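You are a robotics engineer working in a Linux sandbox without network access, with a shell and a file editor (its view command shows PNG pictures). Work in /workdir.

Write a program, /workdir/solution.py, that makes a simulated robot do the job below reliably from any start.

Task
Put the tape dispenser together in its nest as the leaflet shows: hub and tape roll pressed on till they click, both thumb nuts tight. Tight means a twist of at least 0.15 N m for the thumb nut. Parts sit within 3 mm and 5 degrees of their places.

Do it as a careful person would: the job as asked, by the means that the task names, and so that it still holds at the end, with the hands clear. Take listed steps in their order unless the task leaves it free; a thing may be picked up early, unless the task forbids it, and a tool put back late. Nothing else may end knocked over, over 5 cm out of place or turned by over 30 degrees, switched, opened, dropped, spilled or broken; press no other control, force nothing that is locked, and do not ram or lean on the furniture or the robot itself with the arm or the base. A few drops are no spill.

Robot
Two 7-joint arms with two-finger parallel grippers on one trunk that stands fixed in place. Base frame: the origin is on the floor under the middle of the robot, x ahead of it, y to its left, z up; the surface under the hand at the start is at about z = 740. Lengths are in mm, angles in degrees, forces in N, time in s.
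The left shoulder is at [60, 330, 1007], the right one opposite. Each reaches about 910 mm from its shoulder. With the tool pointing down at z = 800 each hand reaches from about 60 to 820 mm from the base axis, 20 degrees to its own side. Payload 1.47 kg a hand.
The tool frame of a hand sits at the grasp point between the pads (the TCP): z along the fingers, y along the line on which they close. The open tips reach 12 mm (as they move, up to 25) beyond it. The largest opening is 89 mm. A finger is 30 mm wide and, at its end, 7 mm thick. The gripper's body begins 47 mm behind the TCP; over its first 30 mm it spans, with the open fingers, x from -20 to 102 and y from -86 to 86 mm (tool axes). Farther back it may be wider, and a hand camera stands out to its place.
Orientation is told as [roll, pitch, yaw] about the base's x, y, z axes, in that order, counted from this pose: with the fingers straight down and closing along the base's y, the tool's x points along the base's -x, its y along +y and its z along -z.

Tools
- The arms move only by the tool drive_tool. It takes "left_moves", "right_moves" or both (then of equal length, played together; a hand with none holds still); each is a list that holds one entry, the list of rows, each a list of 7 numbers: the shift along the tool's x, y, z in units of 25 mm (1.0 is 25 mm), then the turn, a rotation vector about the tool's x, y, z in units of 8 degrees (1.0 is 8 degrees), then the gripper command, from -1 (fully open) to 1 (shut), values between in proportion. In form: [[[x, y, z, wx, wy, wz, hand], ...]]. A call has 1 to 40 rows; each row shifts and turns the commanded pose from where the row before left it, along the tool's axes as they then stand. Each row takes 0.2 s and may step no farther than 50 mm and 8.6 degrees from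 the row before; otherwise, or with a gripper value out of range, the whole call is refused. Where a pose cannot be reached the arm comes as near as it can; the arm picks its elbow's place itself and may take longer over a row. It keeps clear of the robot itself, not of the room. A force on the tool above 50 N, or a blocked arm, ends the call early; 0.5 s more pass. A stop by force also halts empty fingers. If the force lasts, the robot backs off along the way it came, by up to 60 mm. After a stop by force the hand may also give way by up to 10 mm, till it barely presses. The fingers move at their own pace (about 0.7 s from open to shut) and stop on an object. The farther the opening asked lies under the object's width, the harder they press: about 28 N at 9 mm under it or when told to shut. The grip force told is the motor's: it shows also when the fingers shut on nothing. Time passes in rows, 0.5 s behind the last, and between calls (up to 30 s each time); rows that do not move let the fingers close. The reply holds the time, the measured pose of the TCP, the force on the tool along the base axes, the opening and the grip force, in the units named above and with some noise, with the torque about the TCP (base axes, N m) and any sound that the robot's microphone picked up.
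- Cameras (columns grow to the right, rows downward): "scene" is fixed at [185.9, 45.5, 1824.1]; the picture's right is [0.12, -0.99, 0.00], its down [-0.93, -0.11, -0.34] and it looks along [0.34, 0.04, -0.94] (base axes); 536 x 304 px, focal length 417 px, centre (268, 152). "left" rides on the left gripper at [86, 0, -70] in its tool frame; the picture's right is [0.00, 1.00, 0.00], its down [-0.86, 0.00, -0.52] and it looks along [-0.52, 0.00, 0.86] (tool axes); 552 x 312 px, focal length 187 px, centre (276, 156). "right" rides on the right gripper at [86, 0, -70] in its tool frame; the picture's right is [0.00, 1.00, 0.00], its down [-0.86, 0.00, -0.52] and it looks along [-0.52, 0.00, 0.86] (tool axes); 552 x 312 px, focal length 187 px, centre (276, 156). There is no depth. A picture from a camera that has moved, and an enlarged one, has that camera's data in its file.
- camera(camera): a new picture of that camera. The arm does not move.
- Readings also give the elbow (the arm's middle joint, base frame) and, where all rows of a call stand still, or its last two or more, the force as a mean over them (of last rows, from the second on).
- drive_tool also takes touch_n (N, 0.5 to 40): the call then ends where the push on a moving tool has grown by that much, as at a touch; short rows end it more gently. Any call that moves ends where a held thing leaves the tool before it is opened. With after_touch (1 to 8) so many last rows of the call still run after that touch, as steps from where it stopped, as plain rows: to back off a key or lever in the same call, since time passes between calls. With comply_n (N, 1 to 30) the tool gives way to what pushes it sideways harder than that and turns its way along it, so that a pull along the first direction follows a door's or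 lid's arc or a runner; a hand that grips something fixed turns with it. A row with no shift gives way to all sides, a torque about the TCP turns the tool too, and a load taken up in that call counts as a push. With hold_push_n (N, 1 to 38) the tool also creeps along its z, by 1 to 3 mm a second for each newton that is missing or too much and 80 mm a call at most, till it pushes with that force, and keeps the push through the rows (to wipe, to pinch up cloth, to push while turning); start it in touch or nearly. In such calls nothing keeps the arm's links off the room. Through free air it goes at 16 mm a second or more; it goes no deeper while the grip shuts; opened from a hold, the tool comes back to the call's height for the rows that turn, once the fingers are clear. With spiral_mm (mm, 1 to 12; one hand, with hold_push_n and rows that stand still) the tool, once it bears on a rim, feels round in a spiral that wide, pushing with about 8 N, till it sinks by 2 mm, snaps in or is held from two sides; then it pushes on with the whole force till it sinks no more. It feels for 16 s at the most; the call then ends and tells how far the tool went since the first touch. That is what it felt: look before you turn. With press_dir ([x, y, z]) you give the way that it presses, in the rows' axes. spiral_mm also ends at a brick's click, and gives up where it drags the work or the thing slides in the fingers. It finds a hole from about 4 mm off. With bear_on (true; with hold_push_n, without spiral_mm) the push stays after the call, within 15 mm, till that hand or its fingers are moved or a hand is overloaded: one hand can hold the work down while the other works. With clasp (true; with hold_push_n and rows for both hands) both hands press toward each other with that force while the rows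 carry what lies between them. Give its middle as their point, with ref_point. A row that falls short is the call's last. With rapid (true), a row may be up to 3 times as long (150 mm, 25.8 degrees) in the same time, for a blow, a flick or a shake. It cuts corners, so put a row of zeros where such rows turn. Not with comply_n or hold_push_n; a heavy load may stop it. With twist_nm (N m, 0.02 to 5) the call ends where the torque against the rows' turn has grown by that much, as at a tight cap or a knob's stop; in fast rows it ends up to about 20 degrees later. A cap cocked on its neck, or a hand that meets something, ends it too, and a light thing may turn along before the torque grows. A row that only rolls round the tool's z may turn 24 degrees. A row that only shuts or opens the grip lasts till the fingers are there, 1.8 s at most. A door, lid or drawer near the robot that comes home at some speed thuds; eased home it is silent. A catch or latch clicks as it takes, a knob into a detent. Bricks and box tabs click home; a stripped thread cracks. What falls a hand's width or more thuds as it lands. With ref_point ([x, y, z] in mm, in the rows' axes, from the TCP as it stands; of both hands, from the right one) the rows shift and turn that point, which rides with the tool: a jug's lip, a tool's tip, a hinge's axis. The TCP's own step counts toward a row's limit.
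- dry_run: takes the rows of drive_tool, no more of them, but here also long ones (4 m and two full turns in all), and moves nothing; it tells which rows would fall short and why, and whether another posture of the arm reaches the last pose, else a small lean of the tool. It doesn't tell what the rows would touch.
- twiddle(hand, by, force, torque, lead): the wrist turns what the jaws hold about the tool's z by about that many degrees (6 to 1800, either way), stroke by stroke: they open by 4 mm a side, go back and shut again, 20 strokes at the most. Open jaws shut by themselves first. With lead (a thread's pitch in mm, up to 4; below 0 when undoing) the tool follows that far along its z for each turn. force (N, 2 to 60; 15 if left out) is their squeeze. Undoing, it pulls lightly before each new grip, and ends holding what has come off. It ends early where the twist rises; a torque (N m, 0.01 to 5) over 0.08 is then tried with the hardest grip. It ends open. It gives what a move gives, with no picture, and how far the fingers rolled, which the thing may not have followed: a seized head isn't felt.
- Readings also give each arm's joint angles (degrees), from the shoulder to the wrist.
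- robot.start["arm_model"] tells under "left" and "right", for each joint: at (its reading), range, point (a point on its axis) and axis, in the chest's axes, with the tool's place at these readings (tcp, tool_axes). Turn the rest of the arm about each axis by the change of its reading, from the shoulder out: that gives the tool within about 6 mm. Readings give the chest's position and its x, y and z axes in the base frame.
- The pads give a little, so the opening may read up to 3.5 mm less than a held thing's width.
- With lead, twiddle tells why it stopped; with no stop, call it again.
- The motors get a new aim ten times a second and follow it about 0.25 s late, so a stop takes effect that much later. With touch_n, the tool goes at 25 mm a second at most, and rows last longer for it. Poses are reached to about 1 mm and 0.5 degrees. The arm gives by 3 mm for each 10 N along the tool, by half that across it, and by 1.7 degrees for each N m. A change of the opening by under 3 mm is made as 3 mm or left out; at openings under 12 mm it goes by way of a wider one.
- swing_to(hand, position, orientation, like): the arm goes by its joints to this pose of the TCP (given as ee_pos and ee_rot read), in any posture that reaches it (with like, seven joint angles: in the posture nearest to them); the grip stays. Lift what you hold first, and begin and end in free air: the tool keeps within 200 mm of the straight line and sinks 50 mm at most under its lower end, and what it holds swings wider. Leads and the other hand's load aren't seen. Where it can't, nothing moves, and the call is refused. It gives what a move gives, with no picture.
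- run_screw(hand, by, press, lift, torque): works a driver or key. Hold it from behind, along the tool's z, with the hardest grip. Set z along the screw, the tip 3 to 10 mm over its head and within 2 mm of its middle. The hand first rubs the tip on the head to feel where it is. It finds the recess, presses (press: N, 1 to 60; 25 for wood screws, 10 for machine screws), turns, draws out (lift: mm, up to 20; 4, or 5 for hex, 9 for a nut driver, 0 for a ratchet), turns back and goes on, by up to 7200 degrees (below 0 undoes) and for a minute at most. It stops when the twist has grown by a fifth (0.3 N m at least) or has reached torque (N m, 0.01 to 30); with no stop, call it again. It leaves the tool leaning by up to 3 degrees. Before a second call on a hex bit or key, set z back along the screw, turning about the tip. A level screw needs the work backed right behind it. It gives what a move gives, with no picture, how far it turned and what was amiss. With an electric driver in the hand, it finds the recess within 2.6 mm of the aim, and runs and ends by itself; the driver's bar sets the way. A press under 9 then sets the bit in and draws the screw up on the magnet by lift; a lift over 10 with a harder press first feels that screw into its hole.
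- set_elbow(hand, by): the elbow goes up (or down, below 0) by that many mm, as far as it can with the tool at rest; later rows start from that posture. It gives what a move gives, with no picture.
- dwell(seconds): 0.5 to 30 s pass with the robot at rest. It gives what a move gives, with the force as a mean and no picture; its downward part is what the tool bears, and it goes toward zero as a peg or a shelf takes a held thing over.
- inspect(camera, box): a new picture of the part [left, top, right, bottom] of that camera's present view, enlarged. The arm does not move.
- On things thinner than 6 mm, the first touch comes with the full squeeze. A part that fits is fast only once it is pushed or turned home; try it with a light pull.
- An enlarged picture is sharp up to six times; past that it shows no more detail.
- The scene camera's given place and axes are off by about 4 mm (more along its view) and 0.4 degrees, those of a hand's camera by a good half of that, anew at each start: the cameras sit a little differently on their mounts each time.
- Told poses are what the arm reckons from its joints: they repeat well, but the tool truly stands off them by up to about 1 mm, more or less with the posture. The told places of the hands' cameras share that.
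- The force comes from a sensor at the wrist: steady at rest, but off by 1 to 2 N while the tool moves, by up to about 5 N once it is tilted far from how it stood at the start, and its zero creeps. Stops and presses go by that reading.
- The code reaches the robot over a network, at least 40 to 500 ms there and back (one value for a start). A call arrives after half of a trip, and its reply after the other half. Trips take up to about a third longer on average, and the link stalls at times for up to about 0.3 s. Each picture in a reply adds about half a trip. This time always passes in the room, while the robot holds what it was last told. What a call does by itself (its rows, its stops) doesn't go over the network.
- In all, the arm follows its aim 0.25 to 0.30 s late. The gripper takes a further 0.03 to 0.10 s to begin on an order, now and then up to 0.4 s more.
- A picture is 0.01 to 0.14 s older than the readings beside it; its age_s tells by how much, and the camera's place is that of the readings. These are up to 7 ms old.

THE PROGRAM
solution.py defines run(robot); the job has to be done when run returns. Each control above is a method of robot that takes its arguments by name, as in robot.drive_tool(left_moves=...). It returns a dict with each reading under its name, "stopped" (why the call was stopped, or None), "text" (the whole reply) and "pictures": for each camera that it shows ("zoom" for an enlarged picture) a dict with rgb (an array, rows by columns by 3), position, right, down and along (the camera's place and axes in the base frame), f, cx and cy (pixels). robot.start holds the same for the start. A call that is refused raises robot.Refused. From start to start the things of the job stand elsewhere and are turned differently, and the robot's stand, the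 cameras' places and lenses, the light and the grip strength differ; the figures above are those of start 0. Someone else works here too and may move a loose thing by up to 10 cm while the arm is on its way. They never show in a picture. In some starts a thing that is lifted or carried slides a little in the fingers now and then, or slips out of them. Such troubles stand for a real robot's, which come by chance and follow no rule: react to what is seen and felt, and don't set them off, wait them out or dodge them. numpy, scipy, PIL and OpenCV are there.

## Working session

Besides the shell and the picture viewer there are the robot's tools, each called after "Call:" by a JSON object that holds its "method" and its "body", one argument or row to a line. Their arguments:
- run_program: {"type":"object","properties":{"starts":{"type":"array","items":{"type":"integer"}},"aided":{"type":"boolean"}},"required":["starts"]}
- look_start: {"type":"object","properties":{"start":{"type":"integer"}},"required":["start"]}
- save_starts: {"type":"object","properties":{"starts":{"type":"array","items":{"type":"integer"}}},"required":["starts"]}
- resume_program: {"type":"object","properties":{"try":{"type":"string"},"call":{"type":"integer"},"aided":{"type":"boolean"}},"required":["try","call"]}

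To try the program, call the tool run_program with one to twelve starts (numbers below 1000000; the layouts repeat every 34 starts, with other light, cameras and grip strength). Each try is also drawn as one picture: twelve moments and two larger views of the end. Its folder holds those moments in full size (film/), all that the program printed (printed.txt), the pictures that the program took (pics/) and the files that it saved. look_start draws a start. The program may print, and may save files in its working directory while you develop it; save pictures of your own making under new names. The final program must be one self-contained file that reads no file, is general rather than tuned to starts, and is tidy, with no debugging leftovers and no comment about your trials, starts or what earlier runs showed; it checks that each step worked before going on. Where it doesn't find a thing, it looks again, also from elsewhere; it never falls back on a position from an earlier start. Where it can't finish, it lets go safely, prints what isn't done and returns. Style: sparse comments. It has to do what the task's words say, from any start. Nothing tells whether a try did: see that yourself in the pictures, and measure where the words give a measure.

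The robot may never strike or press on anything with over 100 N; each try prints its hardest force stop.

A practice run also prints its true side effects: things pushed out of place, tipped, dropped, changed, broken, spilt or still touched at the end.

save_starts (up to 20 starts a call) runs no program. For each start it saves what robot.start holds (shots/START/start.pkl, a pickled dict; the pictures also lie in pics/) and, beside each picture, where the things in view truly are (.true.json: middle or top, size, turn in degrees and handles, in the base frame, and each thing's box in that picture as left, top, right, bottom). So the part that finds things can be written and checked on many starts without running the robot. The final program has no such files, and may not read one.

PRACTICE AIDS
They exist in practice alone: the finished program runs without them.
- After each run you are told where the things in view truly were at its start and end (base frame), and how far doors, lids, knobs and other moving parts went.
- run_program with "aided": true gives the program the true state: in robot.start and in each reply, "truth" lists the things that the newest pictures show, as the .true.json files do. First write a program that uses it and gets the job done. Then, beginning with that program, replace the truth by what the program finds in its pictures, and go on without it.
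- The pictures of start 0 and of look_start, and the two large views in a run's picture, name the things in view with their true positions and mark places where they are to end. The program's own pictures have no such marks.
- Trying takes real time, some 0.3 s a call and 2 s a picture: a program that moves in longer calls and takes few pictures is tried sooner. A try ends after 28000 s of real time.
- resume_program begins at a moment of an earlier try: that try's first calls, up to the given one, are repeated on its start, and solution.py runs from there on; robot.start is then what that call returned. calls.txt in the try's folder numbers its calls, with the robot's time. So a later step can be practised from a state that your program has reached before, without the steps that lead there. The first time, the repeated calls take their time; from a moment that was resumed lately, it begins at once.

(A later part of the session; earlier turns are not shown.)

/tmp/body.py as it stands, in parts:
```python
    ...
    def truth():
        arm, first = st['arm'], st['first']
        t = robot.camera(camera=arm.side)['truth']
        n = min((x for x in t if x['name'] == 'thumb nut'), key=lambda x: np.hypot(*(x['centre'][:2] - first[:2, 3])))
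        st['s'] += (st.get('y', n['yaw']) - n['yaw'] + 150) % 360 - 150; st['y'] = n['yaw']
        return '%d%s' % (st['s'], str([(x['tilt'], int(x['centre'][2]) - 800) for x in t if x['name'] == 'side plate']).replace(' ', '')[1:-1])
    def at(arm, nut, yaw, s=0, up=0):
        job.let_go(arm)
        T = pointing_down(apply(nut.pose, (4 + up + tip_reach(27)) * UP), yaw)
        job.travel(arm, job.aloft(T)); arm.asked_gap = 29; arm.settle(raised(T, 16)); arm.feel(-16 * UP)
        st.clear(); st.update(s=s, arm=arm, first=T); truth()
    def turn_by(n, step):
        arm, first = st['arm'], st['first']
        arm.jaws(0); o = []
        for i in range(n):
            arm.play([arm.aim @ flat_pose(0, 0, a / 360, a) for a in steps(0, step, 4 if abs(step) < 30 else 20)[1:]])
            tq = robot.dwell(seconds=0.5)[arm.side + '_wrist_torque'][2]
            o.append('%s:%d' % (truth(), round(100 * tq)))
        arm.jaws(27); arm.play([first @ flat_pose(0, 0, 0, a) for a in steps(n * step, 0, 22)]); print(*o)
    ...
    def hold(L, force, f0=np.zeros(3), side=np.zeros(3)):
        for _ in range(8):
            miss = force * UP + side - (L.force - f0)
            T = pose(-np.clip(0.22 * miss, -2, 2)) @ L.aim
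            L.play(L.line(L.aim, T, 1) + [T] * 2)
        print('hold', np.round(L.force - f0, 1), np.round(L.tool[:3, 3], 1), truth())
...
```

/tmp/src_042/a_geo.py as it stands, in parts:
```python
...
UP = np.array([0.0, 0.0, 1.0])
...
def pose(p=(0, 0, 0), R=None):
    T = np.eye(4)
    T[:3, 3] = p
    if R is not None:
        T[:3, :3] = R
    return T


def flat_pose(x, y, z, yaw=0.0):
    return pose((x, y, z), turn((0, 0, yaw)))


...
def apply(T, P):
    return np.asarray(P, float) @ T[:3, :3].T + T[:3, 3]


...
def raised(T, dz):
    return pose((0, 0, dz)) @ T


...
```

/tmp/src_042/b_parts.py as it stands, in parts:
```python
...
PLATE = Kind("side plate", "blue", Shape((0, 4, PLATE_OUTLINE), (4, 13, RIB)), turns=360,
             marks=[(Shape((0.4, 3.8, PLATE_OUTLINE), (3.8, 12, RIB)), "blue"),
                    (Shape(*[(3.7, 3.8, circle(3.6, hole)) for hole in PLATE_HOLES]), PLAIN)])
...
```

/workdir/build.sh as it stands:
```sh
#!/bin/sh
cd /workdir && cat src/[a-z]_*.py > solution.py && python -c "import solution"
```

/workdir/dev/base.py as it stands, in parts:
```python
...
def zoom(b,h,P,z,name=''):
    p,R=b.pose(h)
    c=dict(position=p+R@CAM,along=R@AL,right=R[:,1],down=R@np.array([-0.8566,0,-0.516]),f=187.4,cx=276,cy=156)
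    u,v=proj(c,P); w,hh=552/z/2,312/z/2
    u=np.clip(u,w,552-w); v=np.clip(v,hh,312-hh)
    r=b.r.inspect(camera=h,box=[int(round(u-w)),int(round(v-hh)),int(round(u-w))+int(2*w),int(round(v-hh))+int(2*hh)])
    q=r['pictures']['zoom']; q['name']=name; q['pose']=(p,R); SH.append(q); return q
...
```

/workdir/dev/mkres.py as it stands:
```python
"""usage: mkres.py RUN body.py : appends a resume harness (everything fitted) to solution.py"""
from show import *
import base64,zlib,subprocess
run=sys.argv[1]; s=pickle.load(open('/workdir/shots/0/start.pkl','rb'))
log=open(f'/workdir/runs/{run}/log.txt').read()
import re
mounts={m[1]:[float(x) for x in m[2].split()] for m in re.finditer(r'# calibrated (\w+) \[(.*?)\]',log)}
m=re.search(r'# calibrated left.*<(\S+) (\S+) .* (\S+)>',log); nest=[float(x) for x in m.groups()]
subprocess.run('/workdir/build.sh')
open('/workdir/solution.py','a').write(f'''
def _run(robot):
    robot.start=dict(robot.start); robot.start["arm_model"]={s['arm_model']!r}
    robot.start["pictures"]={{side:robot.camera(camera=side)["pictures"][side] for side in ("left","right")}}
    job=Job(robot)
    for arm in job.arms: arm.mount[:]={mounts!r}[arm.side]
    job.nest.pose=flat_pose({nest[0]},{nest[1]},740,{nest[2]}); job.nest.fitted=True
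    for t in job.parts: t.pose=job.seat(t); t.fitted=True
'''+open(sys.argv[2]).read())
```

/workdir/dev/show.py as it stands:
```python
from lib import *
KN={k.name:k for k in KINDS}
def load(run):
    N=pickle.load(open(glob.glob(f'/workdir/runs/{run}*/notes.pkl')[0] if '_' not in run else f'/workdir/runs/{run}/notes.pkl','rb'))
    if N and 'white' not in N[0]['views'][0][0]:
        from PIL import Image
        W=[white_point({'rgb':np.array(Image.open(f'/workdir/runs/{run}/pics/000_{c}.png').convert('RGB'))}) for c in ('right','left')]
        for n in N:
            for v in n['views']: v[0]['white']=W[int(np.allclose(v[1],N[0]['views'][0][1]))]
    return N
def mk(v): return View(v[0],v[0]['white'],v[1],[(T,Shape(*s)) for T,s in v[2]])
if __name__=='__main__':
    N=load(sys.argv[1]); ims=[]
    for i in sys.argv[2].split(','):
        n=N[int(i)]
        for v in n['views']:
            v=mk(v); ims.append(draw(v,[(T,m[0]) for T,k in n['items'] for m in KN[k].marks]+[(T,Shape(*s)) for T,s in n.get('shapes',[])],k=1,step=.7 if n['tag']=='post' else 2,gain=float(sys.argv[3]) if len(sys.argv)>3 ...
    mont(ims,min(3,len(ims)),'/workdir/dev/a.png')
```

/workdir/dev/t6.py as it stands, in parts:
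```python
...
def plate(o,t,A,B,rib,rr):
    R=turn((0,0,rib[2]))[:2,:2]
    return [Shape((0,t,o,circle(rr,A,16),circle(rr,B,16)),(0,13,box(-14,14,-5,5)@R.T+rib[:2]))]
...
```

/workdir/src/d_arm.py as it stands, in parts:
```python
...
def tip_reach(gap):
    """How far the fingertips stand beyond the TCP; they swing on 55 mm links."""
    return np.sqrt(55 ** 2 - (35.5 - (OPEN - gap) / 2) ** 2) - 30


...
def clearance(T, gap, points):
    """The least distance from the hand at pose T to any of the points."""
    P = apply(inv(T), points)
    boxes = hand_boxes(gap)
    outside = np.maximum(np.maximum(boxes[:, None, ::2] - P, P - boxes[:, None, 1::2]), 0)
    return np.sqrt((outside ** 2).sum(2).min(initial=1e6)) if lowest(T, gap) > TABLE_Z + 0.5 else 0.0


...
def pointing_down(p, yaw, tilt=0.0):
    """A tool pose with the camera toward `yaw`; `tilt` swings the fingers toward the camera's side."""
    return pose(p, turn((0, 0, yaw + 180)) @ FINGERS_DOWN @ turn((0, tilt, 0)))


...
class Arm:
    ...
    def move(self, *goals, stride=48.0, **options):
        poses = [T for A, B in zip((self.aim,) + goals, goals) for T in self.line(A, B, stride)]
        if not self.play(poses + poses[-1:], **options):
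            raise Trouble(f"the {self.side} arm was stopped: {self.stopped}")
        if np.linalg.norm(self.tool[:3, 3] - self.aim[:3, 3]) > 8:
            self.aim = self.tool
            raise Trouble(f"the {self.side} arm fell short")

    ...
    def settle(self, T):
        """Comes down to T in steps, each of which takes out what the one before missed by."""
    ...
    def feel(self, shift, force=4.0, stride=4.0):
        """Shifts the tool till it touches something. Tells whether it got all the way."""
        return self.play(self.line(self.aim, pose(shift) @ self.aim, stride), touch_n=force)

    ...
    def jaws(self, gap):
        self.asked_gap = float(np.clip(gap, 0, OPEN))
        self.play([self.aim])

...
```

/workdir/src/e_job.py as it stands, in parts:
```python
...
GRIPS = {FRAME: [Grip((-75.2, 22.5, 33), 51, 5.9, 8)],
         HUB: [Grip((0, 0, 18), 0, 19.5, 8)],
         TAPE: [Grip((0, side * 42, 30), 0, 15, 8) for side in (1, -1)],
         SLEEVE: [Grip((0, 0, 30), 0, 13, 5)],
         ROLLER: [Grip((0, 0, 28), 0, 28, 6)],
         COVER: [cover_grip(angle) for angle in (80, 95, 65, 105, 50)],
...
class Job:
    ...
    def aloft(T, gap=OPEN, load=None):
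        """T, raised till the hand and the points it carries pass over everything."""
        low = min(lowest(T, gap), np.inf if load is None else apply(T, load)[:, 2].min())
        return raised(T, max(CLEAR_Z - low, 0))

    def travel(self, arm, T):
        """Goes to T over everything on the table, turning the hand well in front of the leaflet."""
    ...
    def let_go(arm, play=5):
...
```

View /workdir/dev/a.png

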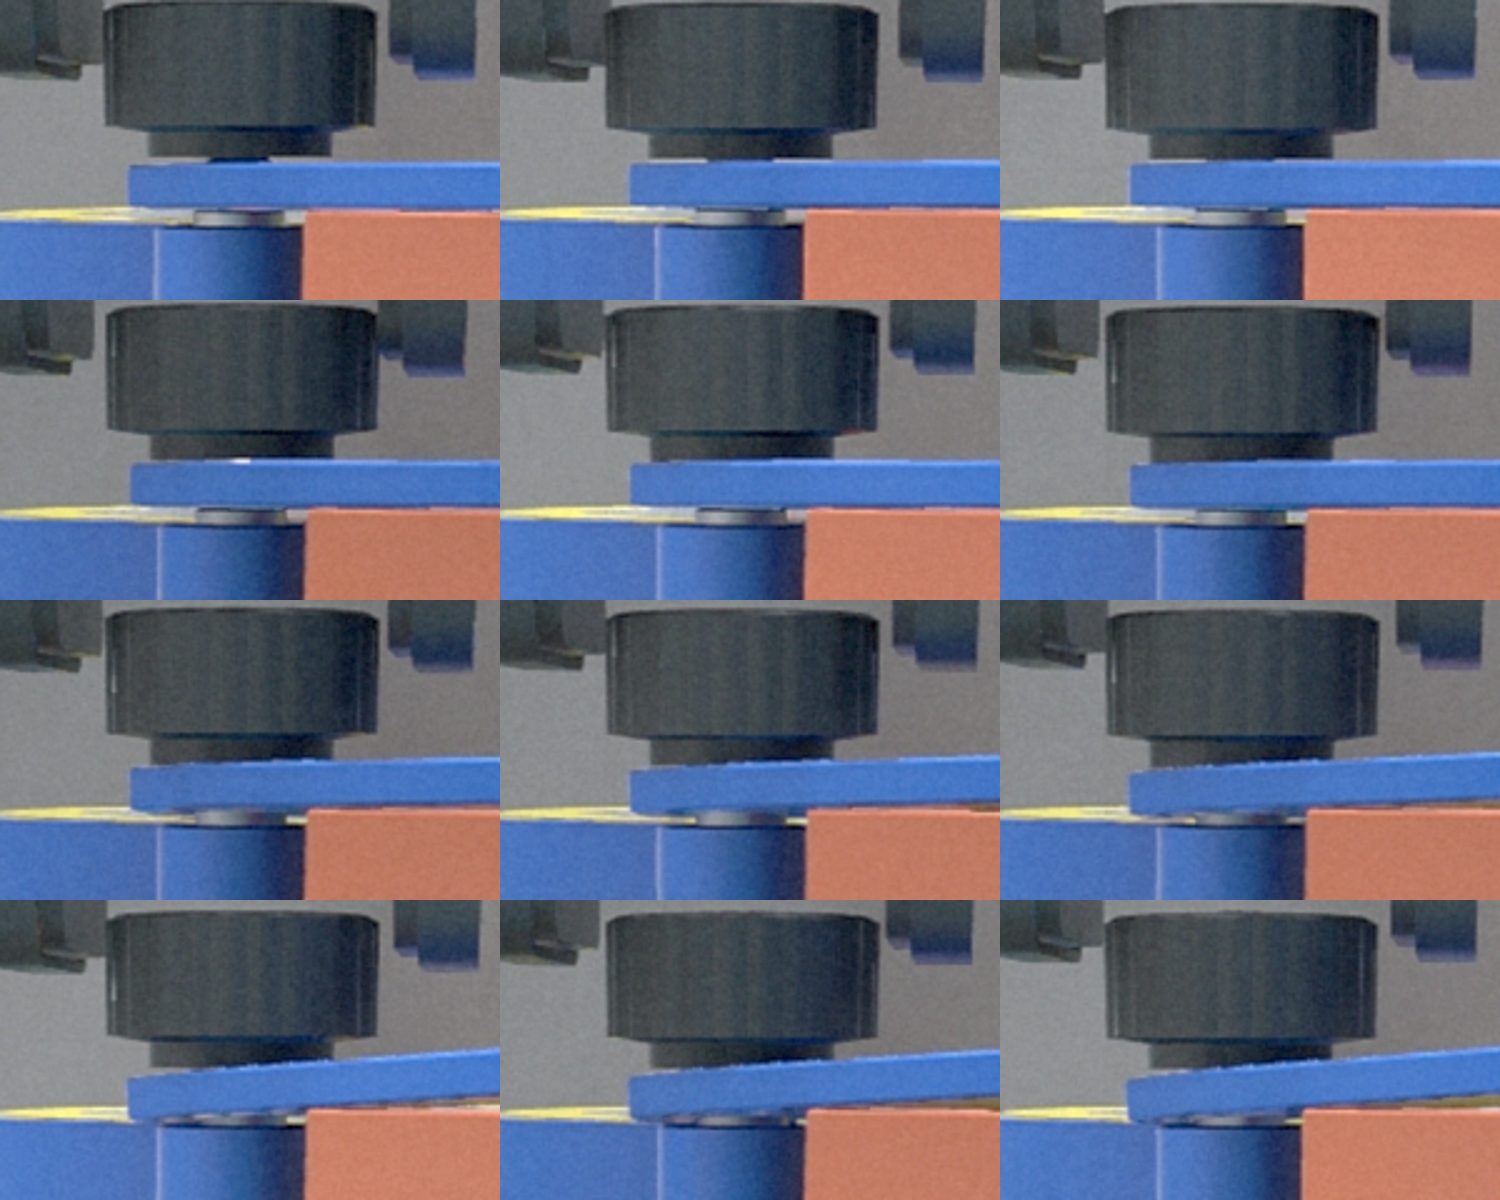

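```bash
cd /workdir; cat > dev/edge.py <<'EOF'
import glob,sys,numpy as np
from PIL import Image
n=int(sys.argv[2])
fs=sorted(glob.glob(f'/workdir/runs/{sys.argv[1]}*/pics/*zoom.png'))[-n:]
def edge(a,x0,x1,y0,y1,ch):
    p=(a[y0:y1,x0:x1]@np.array(ch,float)).mean(1); lo,hi=p[:2].mean(),p[-2:].mean()
    return y1-np.clip((p-lo)/(hi-lo),0,1).sum()
for th,f in zip((1900,1990,2020,2049,2079,2109,2139,2169,2199,2229,2259,2286),fs):
    a=np.array(Image.open(f).convert('RGB').rotate(180)).astype(float)
    k=23/108.5
    nut=edge(a,222,232,141,158,(1,1,1)); wall=edge(a,305,312,173,188,(1,0,-1))
    tip=edge(a,230,235,157,174,(-1,0,1)); far=edge(a,365,375,150,168,(-1,0,1))
    print(th,'nut %.2f  thread %.2f'%((wall-nut)*k,(wall-nut)*k+(th-2160)/360),'plate tip %.2f far %.2f'%((wall-tip)*k,(wall-far)*k))
EOF
python dev/edge.py 086 12
```

```text
1900 nut 6.73  thread 6.01 plate tip 3.55 far 4.02
1990 nut 6.46  thread 5.99 plate tip 3.56 far 4.06
2020 nut 6.44  thread 6.05 plate tip 3.54 far 4.04
2049 nut 6.27  thread 5.96 plate tip 3.51 far 3.97
2079 nut 6.25  thread 6.02 plate tip 3.54 far 3.98
2109 nut 6.21  thread 6.07 plate tip 3.46 far 4.06
2139 nut 6.01  thread 5.95 plate tip 3.24 far 4.25
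2169 nut 5.95  thread 5.97 plate tip 3.03 far 4.45
2199 nut 5.86  thread 5.97 plate tip 2.80 far 4.62
2229 nut 5.80  thread 5.99 plate tip 2.47 far 4.93
2259 nut 5.72  thread 5.99 plate tip 2.57 far 4.85
2286 nut 5.50  thread 5.85 plate tip 2.27 far 4.98
```

```bash
cd /workdir; cat dev/head_y.py - > /tmp/body.py <<'EOF'
    L, R = job.arms
    R.asked_gap = 27
    first = raised(R.tool, 3); R.move(first)
    st.update(s=2016, arm=R, first=first); truth()
    turn_by(1, 125); b = st['s']; a = 2172
    for k in range(2):
        at(R, A, -45, a); turn_by(2, -18); st['first'] = st['first'] @ flat_pose(0, 0, 0, -40); R.move(st['first'])
        for _ in range(3 + k): turn_by(3, 14)
        a = st['s']
        if k == 0:
            at(R, B, -20, b); turn_by(1, 35)
EOF
cd dev; python mkres.py 042_start180 /tmp/body.py
```

```text
(no output)
```

Call:
{"method": "resume_program", "body": {
  "try": "042_start180",
  "call": 561,
  "aided": true
}}

```text
start 180: the program ran to its end; ended at 964 s after 147 calls; force stops 0; side effects: none; picture: runs/087_start180/film.png
truly, at the start (base frame, mm): dispenser frame middle [416.0, 262.0, 776.0], turned -143.0 degrees; guide sleeve middle [556.0, 239.0, 765.0], turned 126.0 degrees; rubber roller middle [731.0, 214.0, 765.0], turned -168.0 degrees; palm cover middle [726.0, 89.0, 765.0], turned 161.0 degrees; side plate middle [364.0, -199.0, 746.0], turned 56.0 degrees; roll hub middle [495.0, -119.0, 759.0], turned 26.0 degrees; spare tape roll middle [584.0, -340.0, 764.0], turned 0.0 degrees; thumb nut middle [748.0, -318.0, 746.0], turned 178.0 degrees; thumb nut middle [598.0, -257.0, 746.0], turned -106.0 degrees
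truly, at the end (base frame, mm): dispenser frame middle [593.0, 41.0, 788.0], turned -91.0 degrees; guide sleeve middle [546.0, 69.0, 783.0], turned 112.0 degrees; rubber roller middle [558.0, 94.0, 783.0], turned 101.0 degrees; palm cover middle [625.0, 14.0, 783.0], turned -95.0 degrees; side plate middle [595.0, 81.0, 815.0], turned -91.0 degrees; roll hub middle [590.0, 15.0, 777.0], turned 39.0 degrees; spare tape roll middle [590.0, 15.0, 784.0], turned 29.0 degrees; thumb nut middle [631.0, 57.0, 819.0], turned -138.0 degrees; thumb nut middle [558.0, 93.0, 818.0], turned 131.0 degrees; plate rest middle [710.0, -130.0, 747.0], turned -90.0 degrees; dispenser leaflet middle [906.0, 19.0, 873.0], turned -90.0 degrees
2141(2,15):1
2153(2,15):-16 2135(3,16):-4
2149(3,15):12 2163(2,15):1 2166(3,15):13
2166(3,16):19 2166(3,16):30 2166(3,16):13
2166(3,16):21 2166(3,16):30 2166(3,16):13
2176(4,15):2
2147(3,15):-3 2129(4,15):-1
2143(4,15):2 2157(3,15):4 2170(3,15):7
2184(3,15):7 2198(3,15):7 2212(3,15):10
2223(3,16):14 2236(3,16):14 2249(2,16):18
2252(2,15):12 2264(2,16):17 2269(2,16):16
```

```bash
cd /workdir; for r in runs/062* runs/042*; do echo $r $(grep -h "calibrated left" $r/log.txt | sed 's/.*</</'); done; for r in 062_start174 062_start176 062_start179; do grep -E "^# stroke (19|20)" -A2 runs/$r/log.txt | grep -v truth | cut -c1-100 | tail -3;  done
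```

```text
runs/062_start174 <595.0 40.4 740.0|0.0 0.0 -90.1> 0.96
runs/062_start175 <595.3 42.0 740.0|0.0 0.0 -89.7> 0.97
runs/062_start176 <595.3 40.3 740.0|0.0 0.0 -90.3> 0.97
runs/062_start177 <645.1 -9.5 740.0|-0.0 -0.0 -89.9> 0.92
runs/062_start178 <595.8 -60.5 740.0|0.0 0.0 -89.7> 0.91
runs/062_start179 <595.7 140.7 740.0|0.0 0.0 -89.9> 0.97
runs/042_start173 <594.5 -9.5 740.0|0.0 0.0 -90.2> 0.97
runs/042_start174 <594.7 40.5 740.0|0.0 0.0 -90.1> 0.96
runs/042_start175 <595.2 42.0 740.0|0.0 0.0 -89.7> 0.97
runs/042_start176 <595.3 40.1 740.0|0.0 -0.0 -90.3> 0.97
runs/042_start177 <645.0 -9.5 740.0|0.0 -0.0 -89.9> 0.92
runs/042_start178 <595.8 -60.5 740.0|0.0 -0.0 -89.8> 0.91
runs/042_start179 <595.7 140.6 740.0|0.0 0.0 -89.9> 0.97
runs/042_start180 <595.1 39.9 740.0|0.0 -0.0 -90.0> 0.95
runs/042_start181 <594.7 89.8 740.0|0.0 -0.0 -90.0> 0.97
runs/042_start182 <594.5 -59.0 740.0|-0.0 -0.0 -90.0> 0.97
runs/042_start183 <594.8 40.5 740.0|0.0 0.0 -89.9> 0.96
runs/042_start184 <644.1 90.1 740.0|0.0 0.0 -89.8> 0.98
# stroke 2011.24 143.45 True [-1.10 -1.30 -0.10] 22.60 
748 drive_tool right_moves=1 -> t=1066.0 [631.9,57.8,838.5] [-0.1,-0.1,142.7] [-0.9,-0.4,0.2] [0.07,
749 drive_tool right_moves=8 -> t=1068.2 [632.3,57.5,838.8] [0.3,-0.1,-73.4] [-0.6,-0.4,-0.4] [0.06,
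--
# stroke 2018.42 144.32 True [-2.50 1.40 -0.10] 22.80 
612 drive_tool right_moves=1 -> t=916.6 [631.7,57.6,842.1] [0.0,-0.1,142.0] [0.1,-1.2,0.5] [0.19,0.0
--
# stroke 2016.85 144.05 True [-0.50 -0.20 0.10] 22.80 
638 drive_tool left_moves=1 -> t=1120.8 [631.8,158.2,838.2] [0.0,-0.2,91.3] [0.7,0.0,-0.6] [-0.02,0.
```

```bash
cd /workdir; cat dev/head_y.py - > /tmp/body.py <<'EOF'
    L, R = job.arms
    R.asked_gap = 27
    first = raised(R.tool, 3); R.move(first)
    st.update(s=2016, arm=R, first=first); truth()
    turn_by(1, 90); b = st['s']; job.let_go(R)
    g, tilt = GRIPS[PLATE][0], -56
    low = 15 * np.sin(np.radians(tilt))
    T = job.plate.pose @ raised(pointing_down(g.point, g.along + 180, tilt) @ pose((low, 0, -tip_reach(12))), abs(low) - low ** 2 / 15)
    job.travel(R, job.aloft(T)); R.asked_gap = 22; R.settle(raised(T, 16)); print(R.feel(-16 * UP)); f0 = R.force; R.jaws(0); print(R.gap)
    P = apply(T, HP)
    rooms = {r: clearance(pointing_down(first[:3, 3], r), 27, P) for r in range(-150, 100, 5)}
    best = max(range(-120, 70, 5), key=lambda r: min(rooms[r + d] for d in (-15, 0, 15)))
    print(best, [round(rooms[best + d]) for d in (-15, 0, 15)])
    first = pointing_down(first[:3, 3], best + 15); side = pose((25, -12, 0))
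    L.move(pointing_down((520, 400, 1060), -20), pointing_down((700, 280, 1000), -40), side @ raised(first, 120), side @ raised(first, 35))
    L.asked_gap = 29; L.settle(raised(first, 16)); print(L.feel(-16 * UP), L.tool[:3, 3])
    st.clear(); st.update(s=b, arm=L, first=first); print(truth())
    hold(R, -1.5, f0)
    for _ in range(5): turn_by(3, 10)
EOF
cd dev; python mkres.py 042_start180 /tmp/body.py
```

```text
(no output)
```

Call:
{"method": "resume_program", "body": {
  "try": "042_start180",
  "call": 561,
  "aided": true
}}

```text
start 180: the program ran to its end; ended at 911 s after 95 calls; force stops 0; side effects: td plate is still touched; picture: runs/088_start180/film.png
truly, at the start (base frame, mm): dispenser frame middle [416.0, 262.0, 776.0], turned -143.0 degrees; guide sleeve middle [556.0, 239.0, 765.0], turned 126.0 degrees; rubber roller middle [731.0, 214.0, 765.0], turned -168.0 degrees; palm cover middle [726.0, 89.0, 765.0], turned 161.0 degrees; side plate middle [364.0, -199.0, 746.0], turned 56.0 degrees; roll hub middle [495.0, -119.0, 759.0], turned 26.0 degrees; spare tape roll middle [584.0, -340.0, 764.0], turned 0.0 degrees; thumb nut middle [748.0, -318.0, 746.0], turned 178.0 degrees; thumb nut middle [598.0, -257.0, 746.0], turned -106.0 degrees
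truly, at the end (base frame, mm): dispenser frame middle [593.0, 42.0, 790.0], turned -90.0 degrees; guide sleeve middle [546.0, 69.0, 784.0], turned 113.0 degrees; rubber roller middle [557.0, 94.0, 785.0], turned 101.0 degrees; palm cover middle [626.0, 15.0, 783.0], turned -93.0 degrees; side plate middle [594.0, 81.0, 817.0], turned -90.0 degrees; roll hub middle [590.0, 16.0, 778.0], turned 40.0 degrees; spare tape roll middle [590.0, 16.0, 785.0], turned 30.0 degrees; thumb nut middle [631.0, 58.0, 819.0], turned 143.0 degrees; thumb nut middle [557.0, 93.0, 820.0], turned -131.0 degrees; plate rest middle [710.0, -130.0, 747.0], turned -90.0 degrees; dispenser leaflet middle [906.0, 19.0, 873.0], turned -90.0 degrees
2106(2,15):-2
True
12.1
-35 [12, 16, 13]
True [632.2  59.4 841.6]
2106(1,15)
hold [-0.3 -0.2 -3.4] [582.   89.9 842.8] 2106(2,17)
2115(2,17):1 2125(2,17):3 2135(2,17):1
2145(2,17):2 2155(2,17):3 2165(2,17):1
2175(2,17):0 2185(2,17):3 2195(2,17):2
2205(2,17):2 2215(2,17):2 2224(2,17):1
2234(2,16):4 2244(2,17):1 2254(2,17):4
```

```bash
cd /workdir; ls; wc -l src/*; cat final.sh; cat build.sh
```

```text
build.sh
dev
final.sh
pics
runs
shots
solution.py
src
start0
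  192 src/a_geo.py
  107 src/b_parts.py
  318 src/c_vision.py
  229 src/d_arm.py
  798 src/e_job.py
   48 src/z_dev.py
 1692 total
#!/bin/sh
cd /workdir && cat src/[a-y]_*.py | grep -vE '^\s+note\(' > ${1:-solution.py} && python -m py_compile ${1:-solution.py} && awk 'length>120{print "long",NR}' ${1:-solution.py} && wc -l ${1:-solution.py}
#!/bin/sh
cd /workdir && cat src/[a-z]_*.py > solution.py && python -c "import solution"
```

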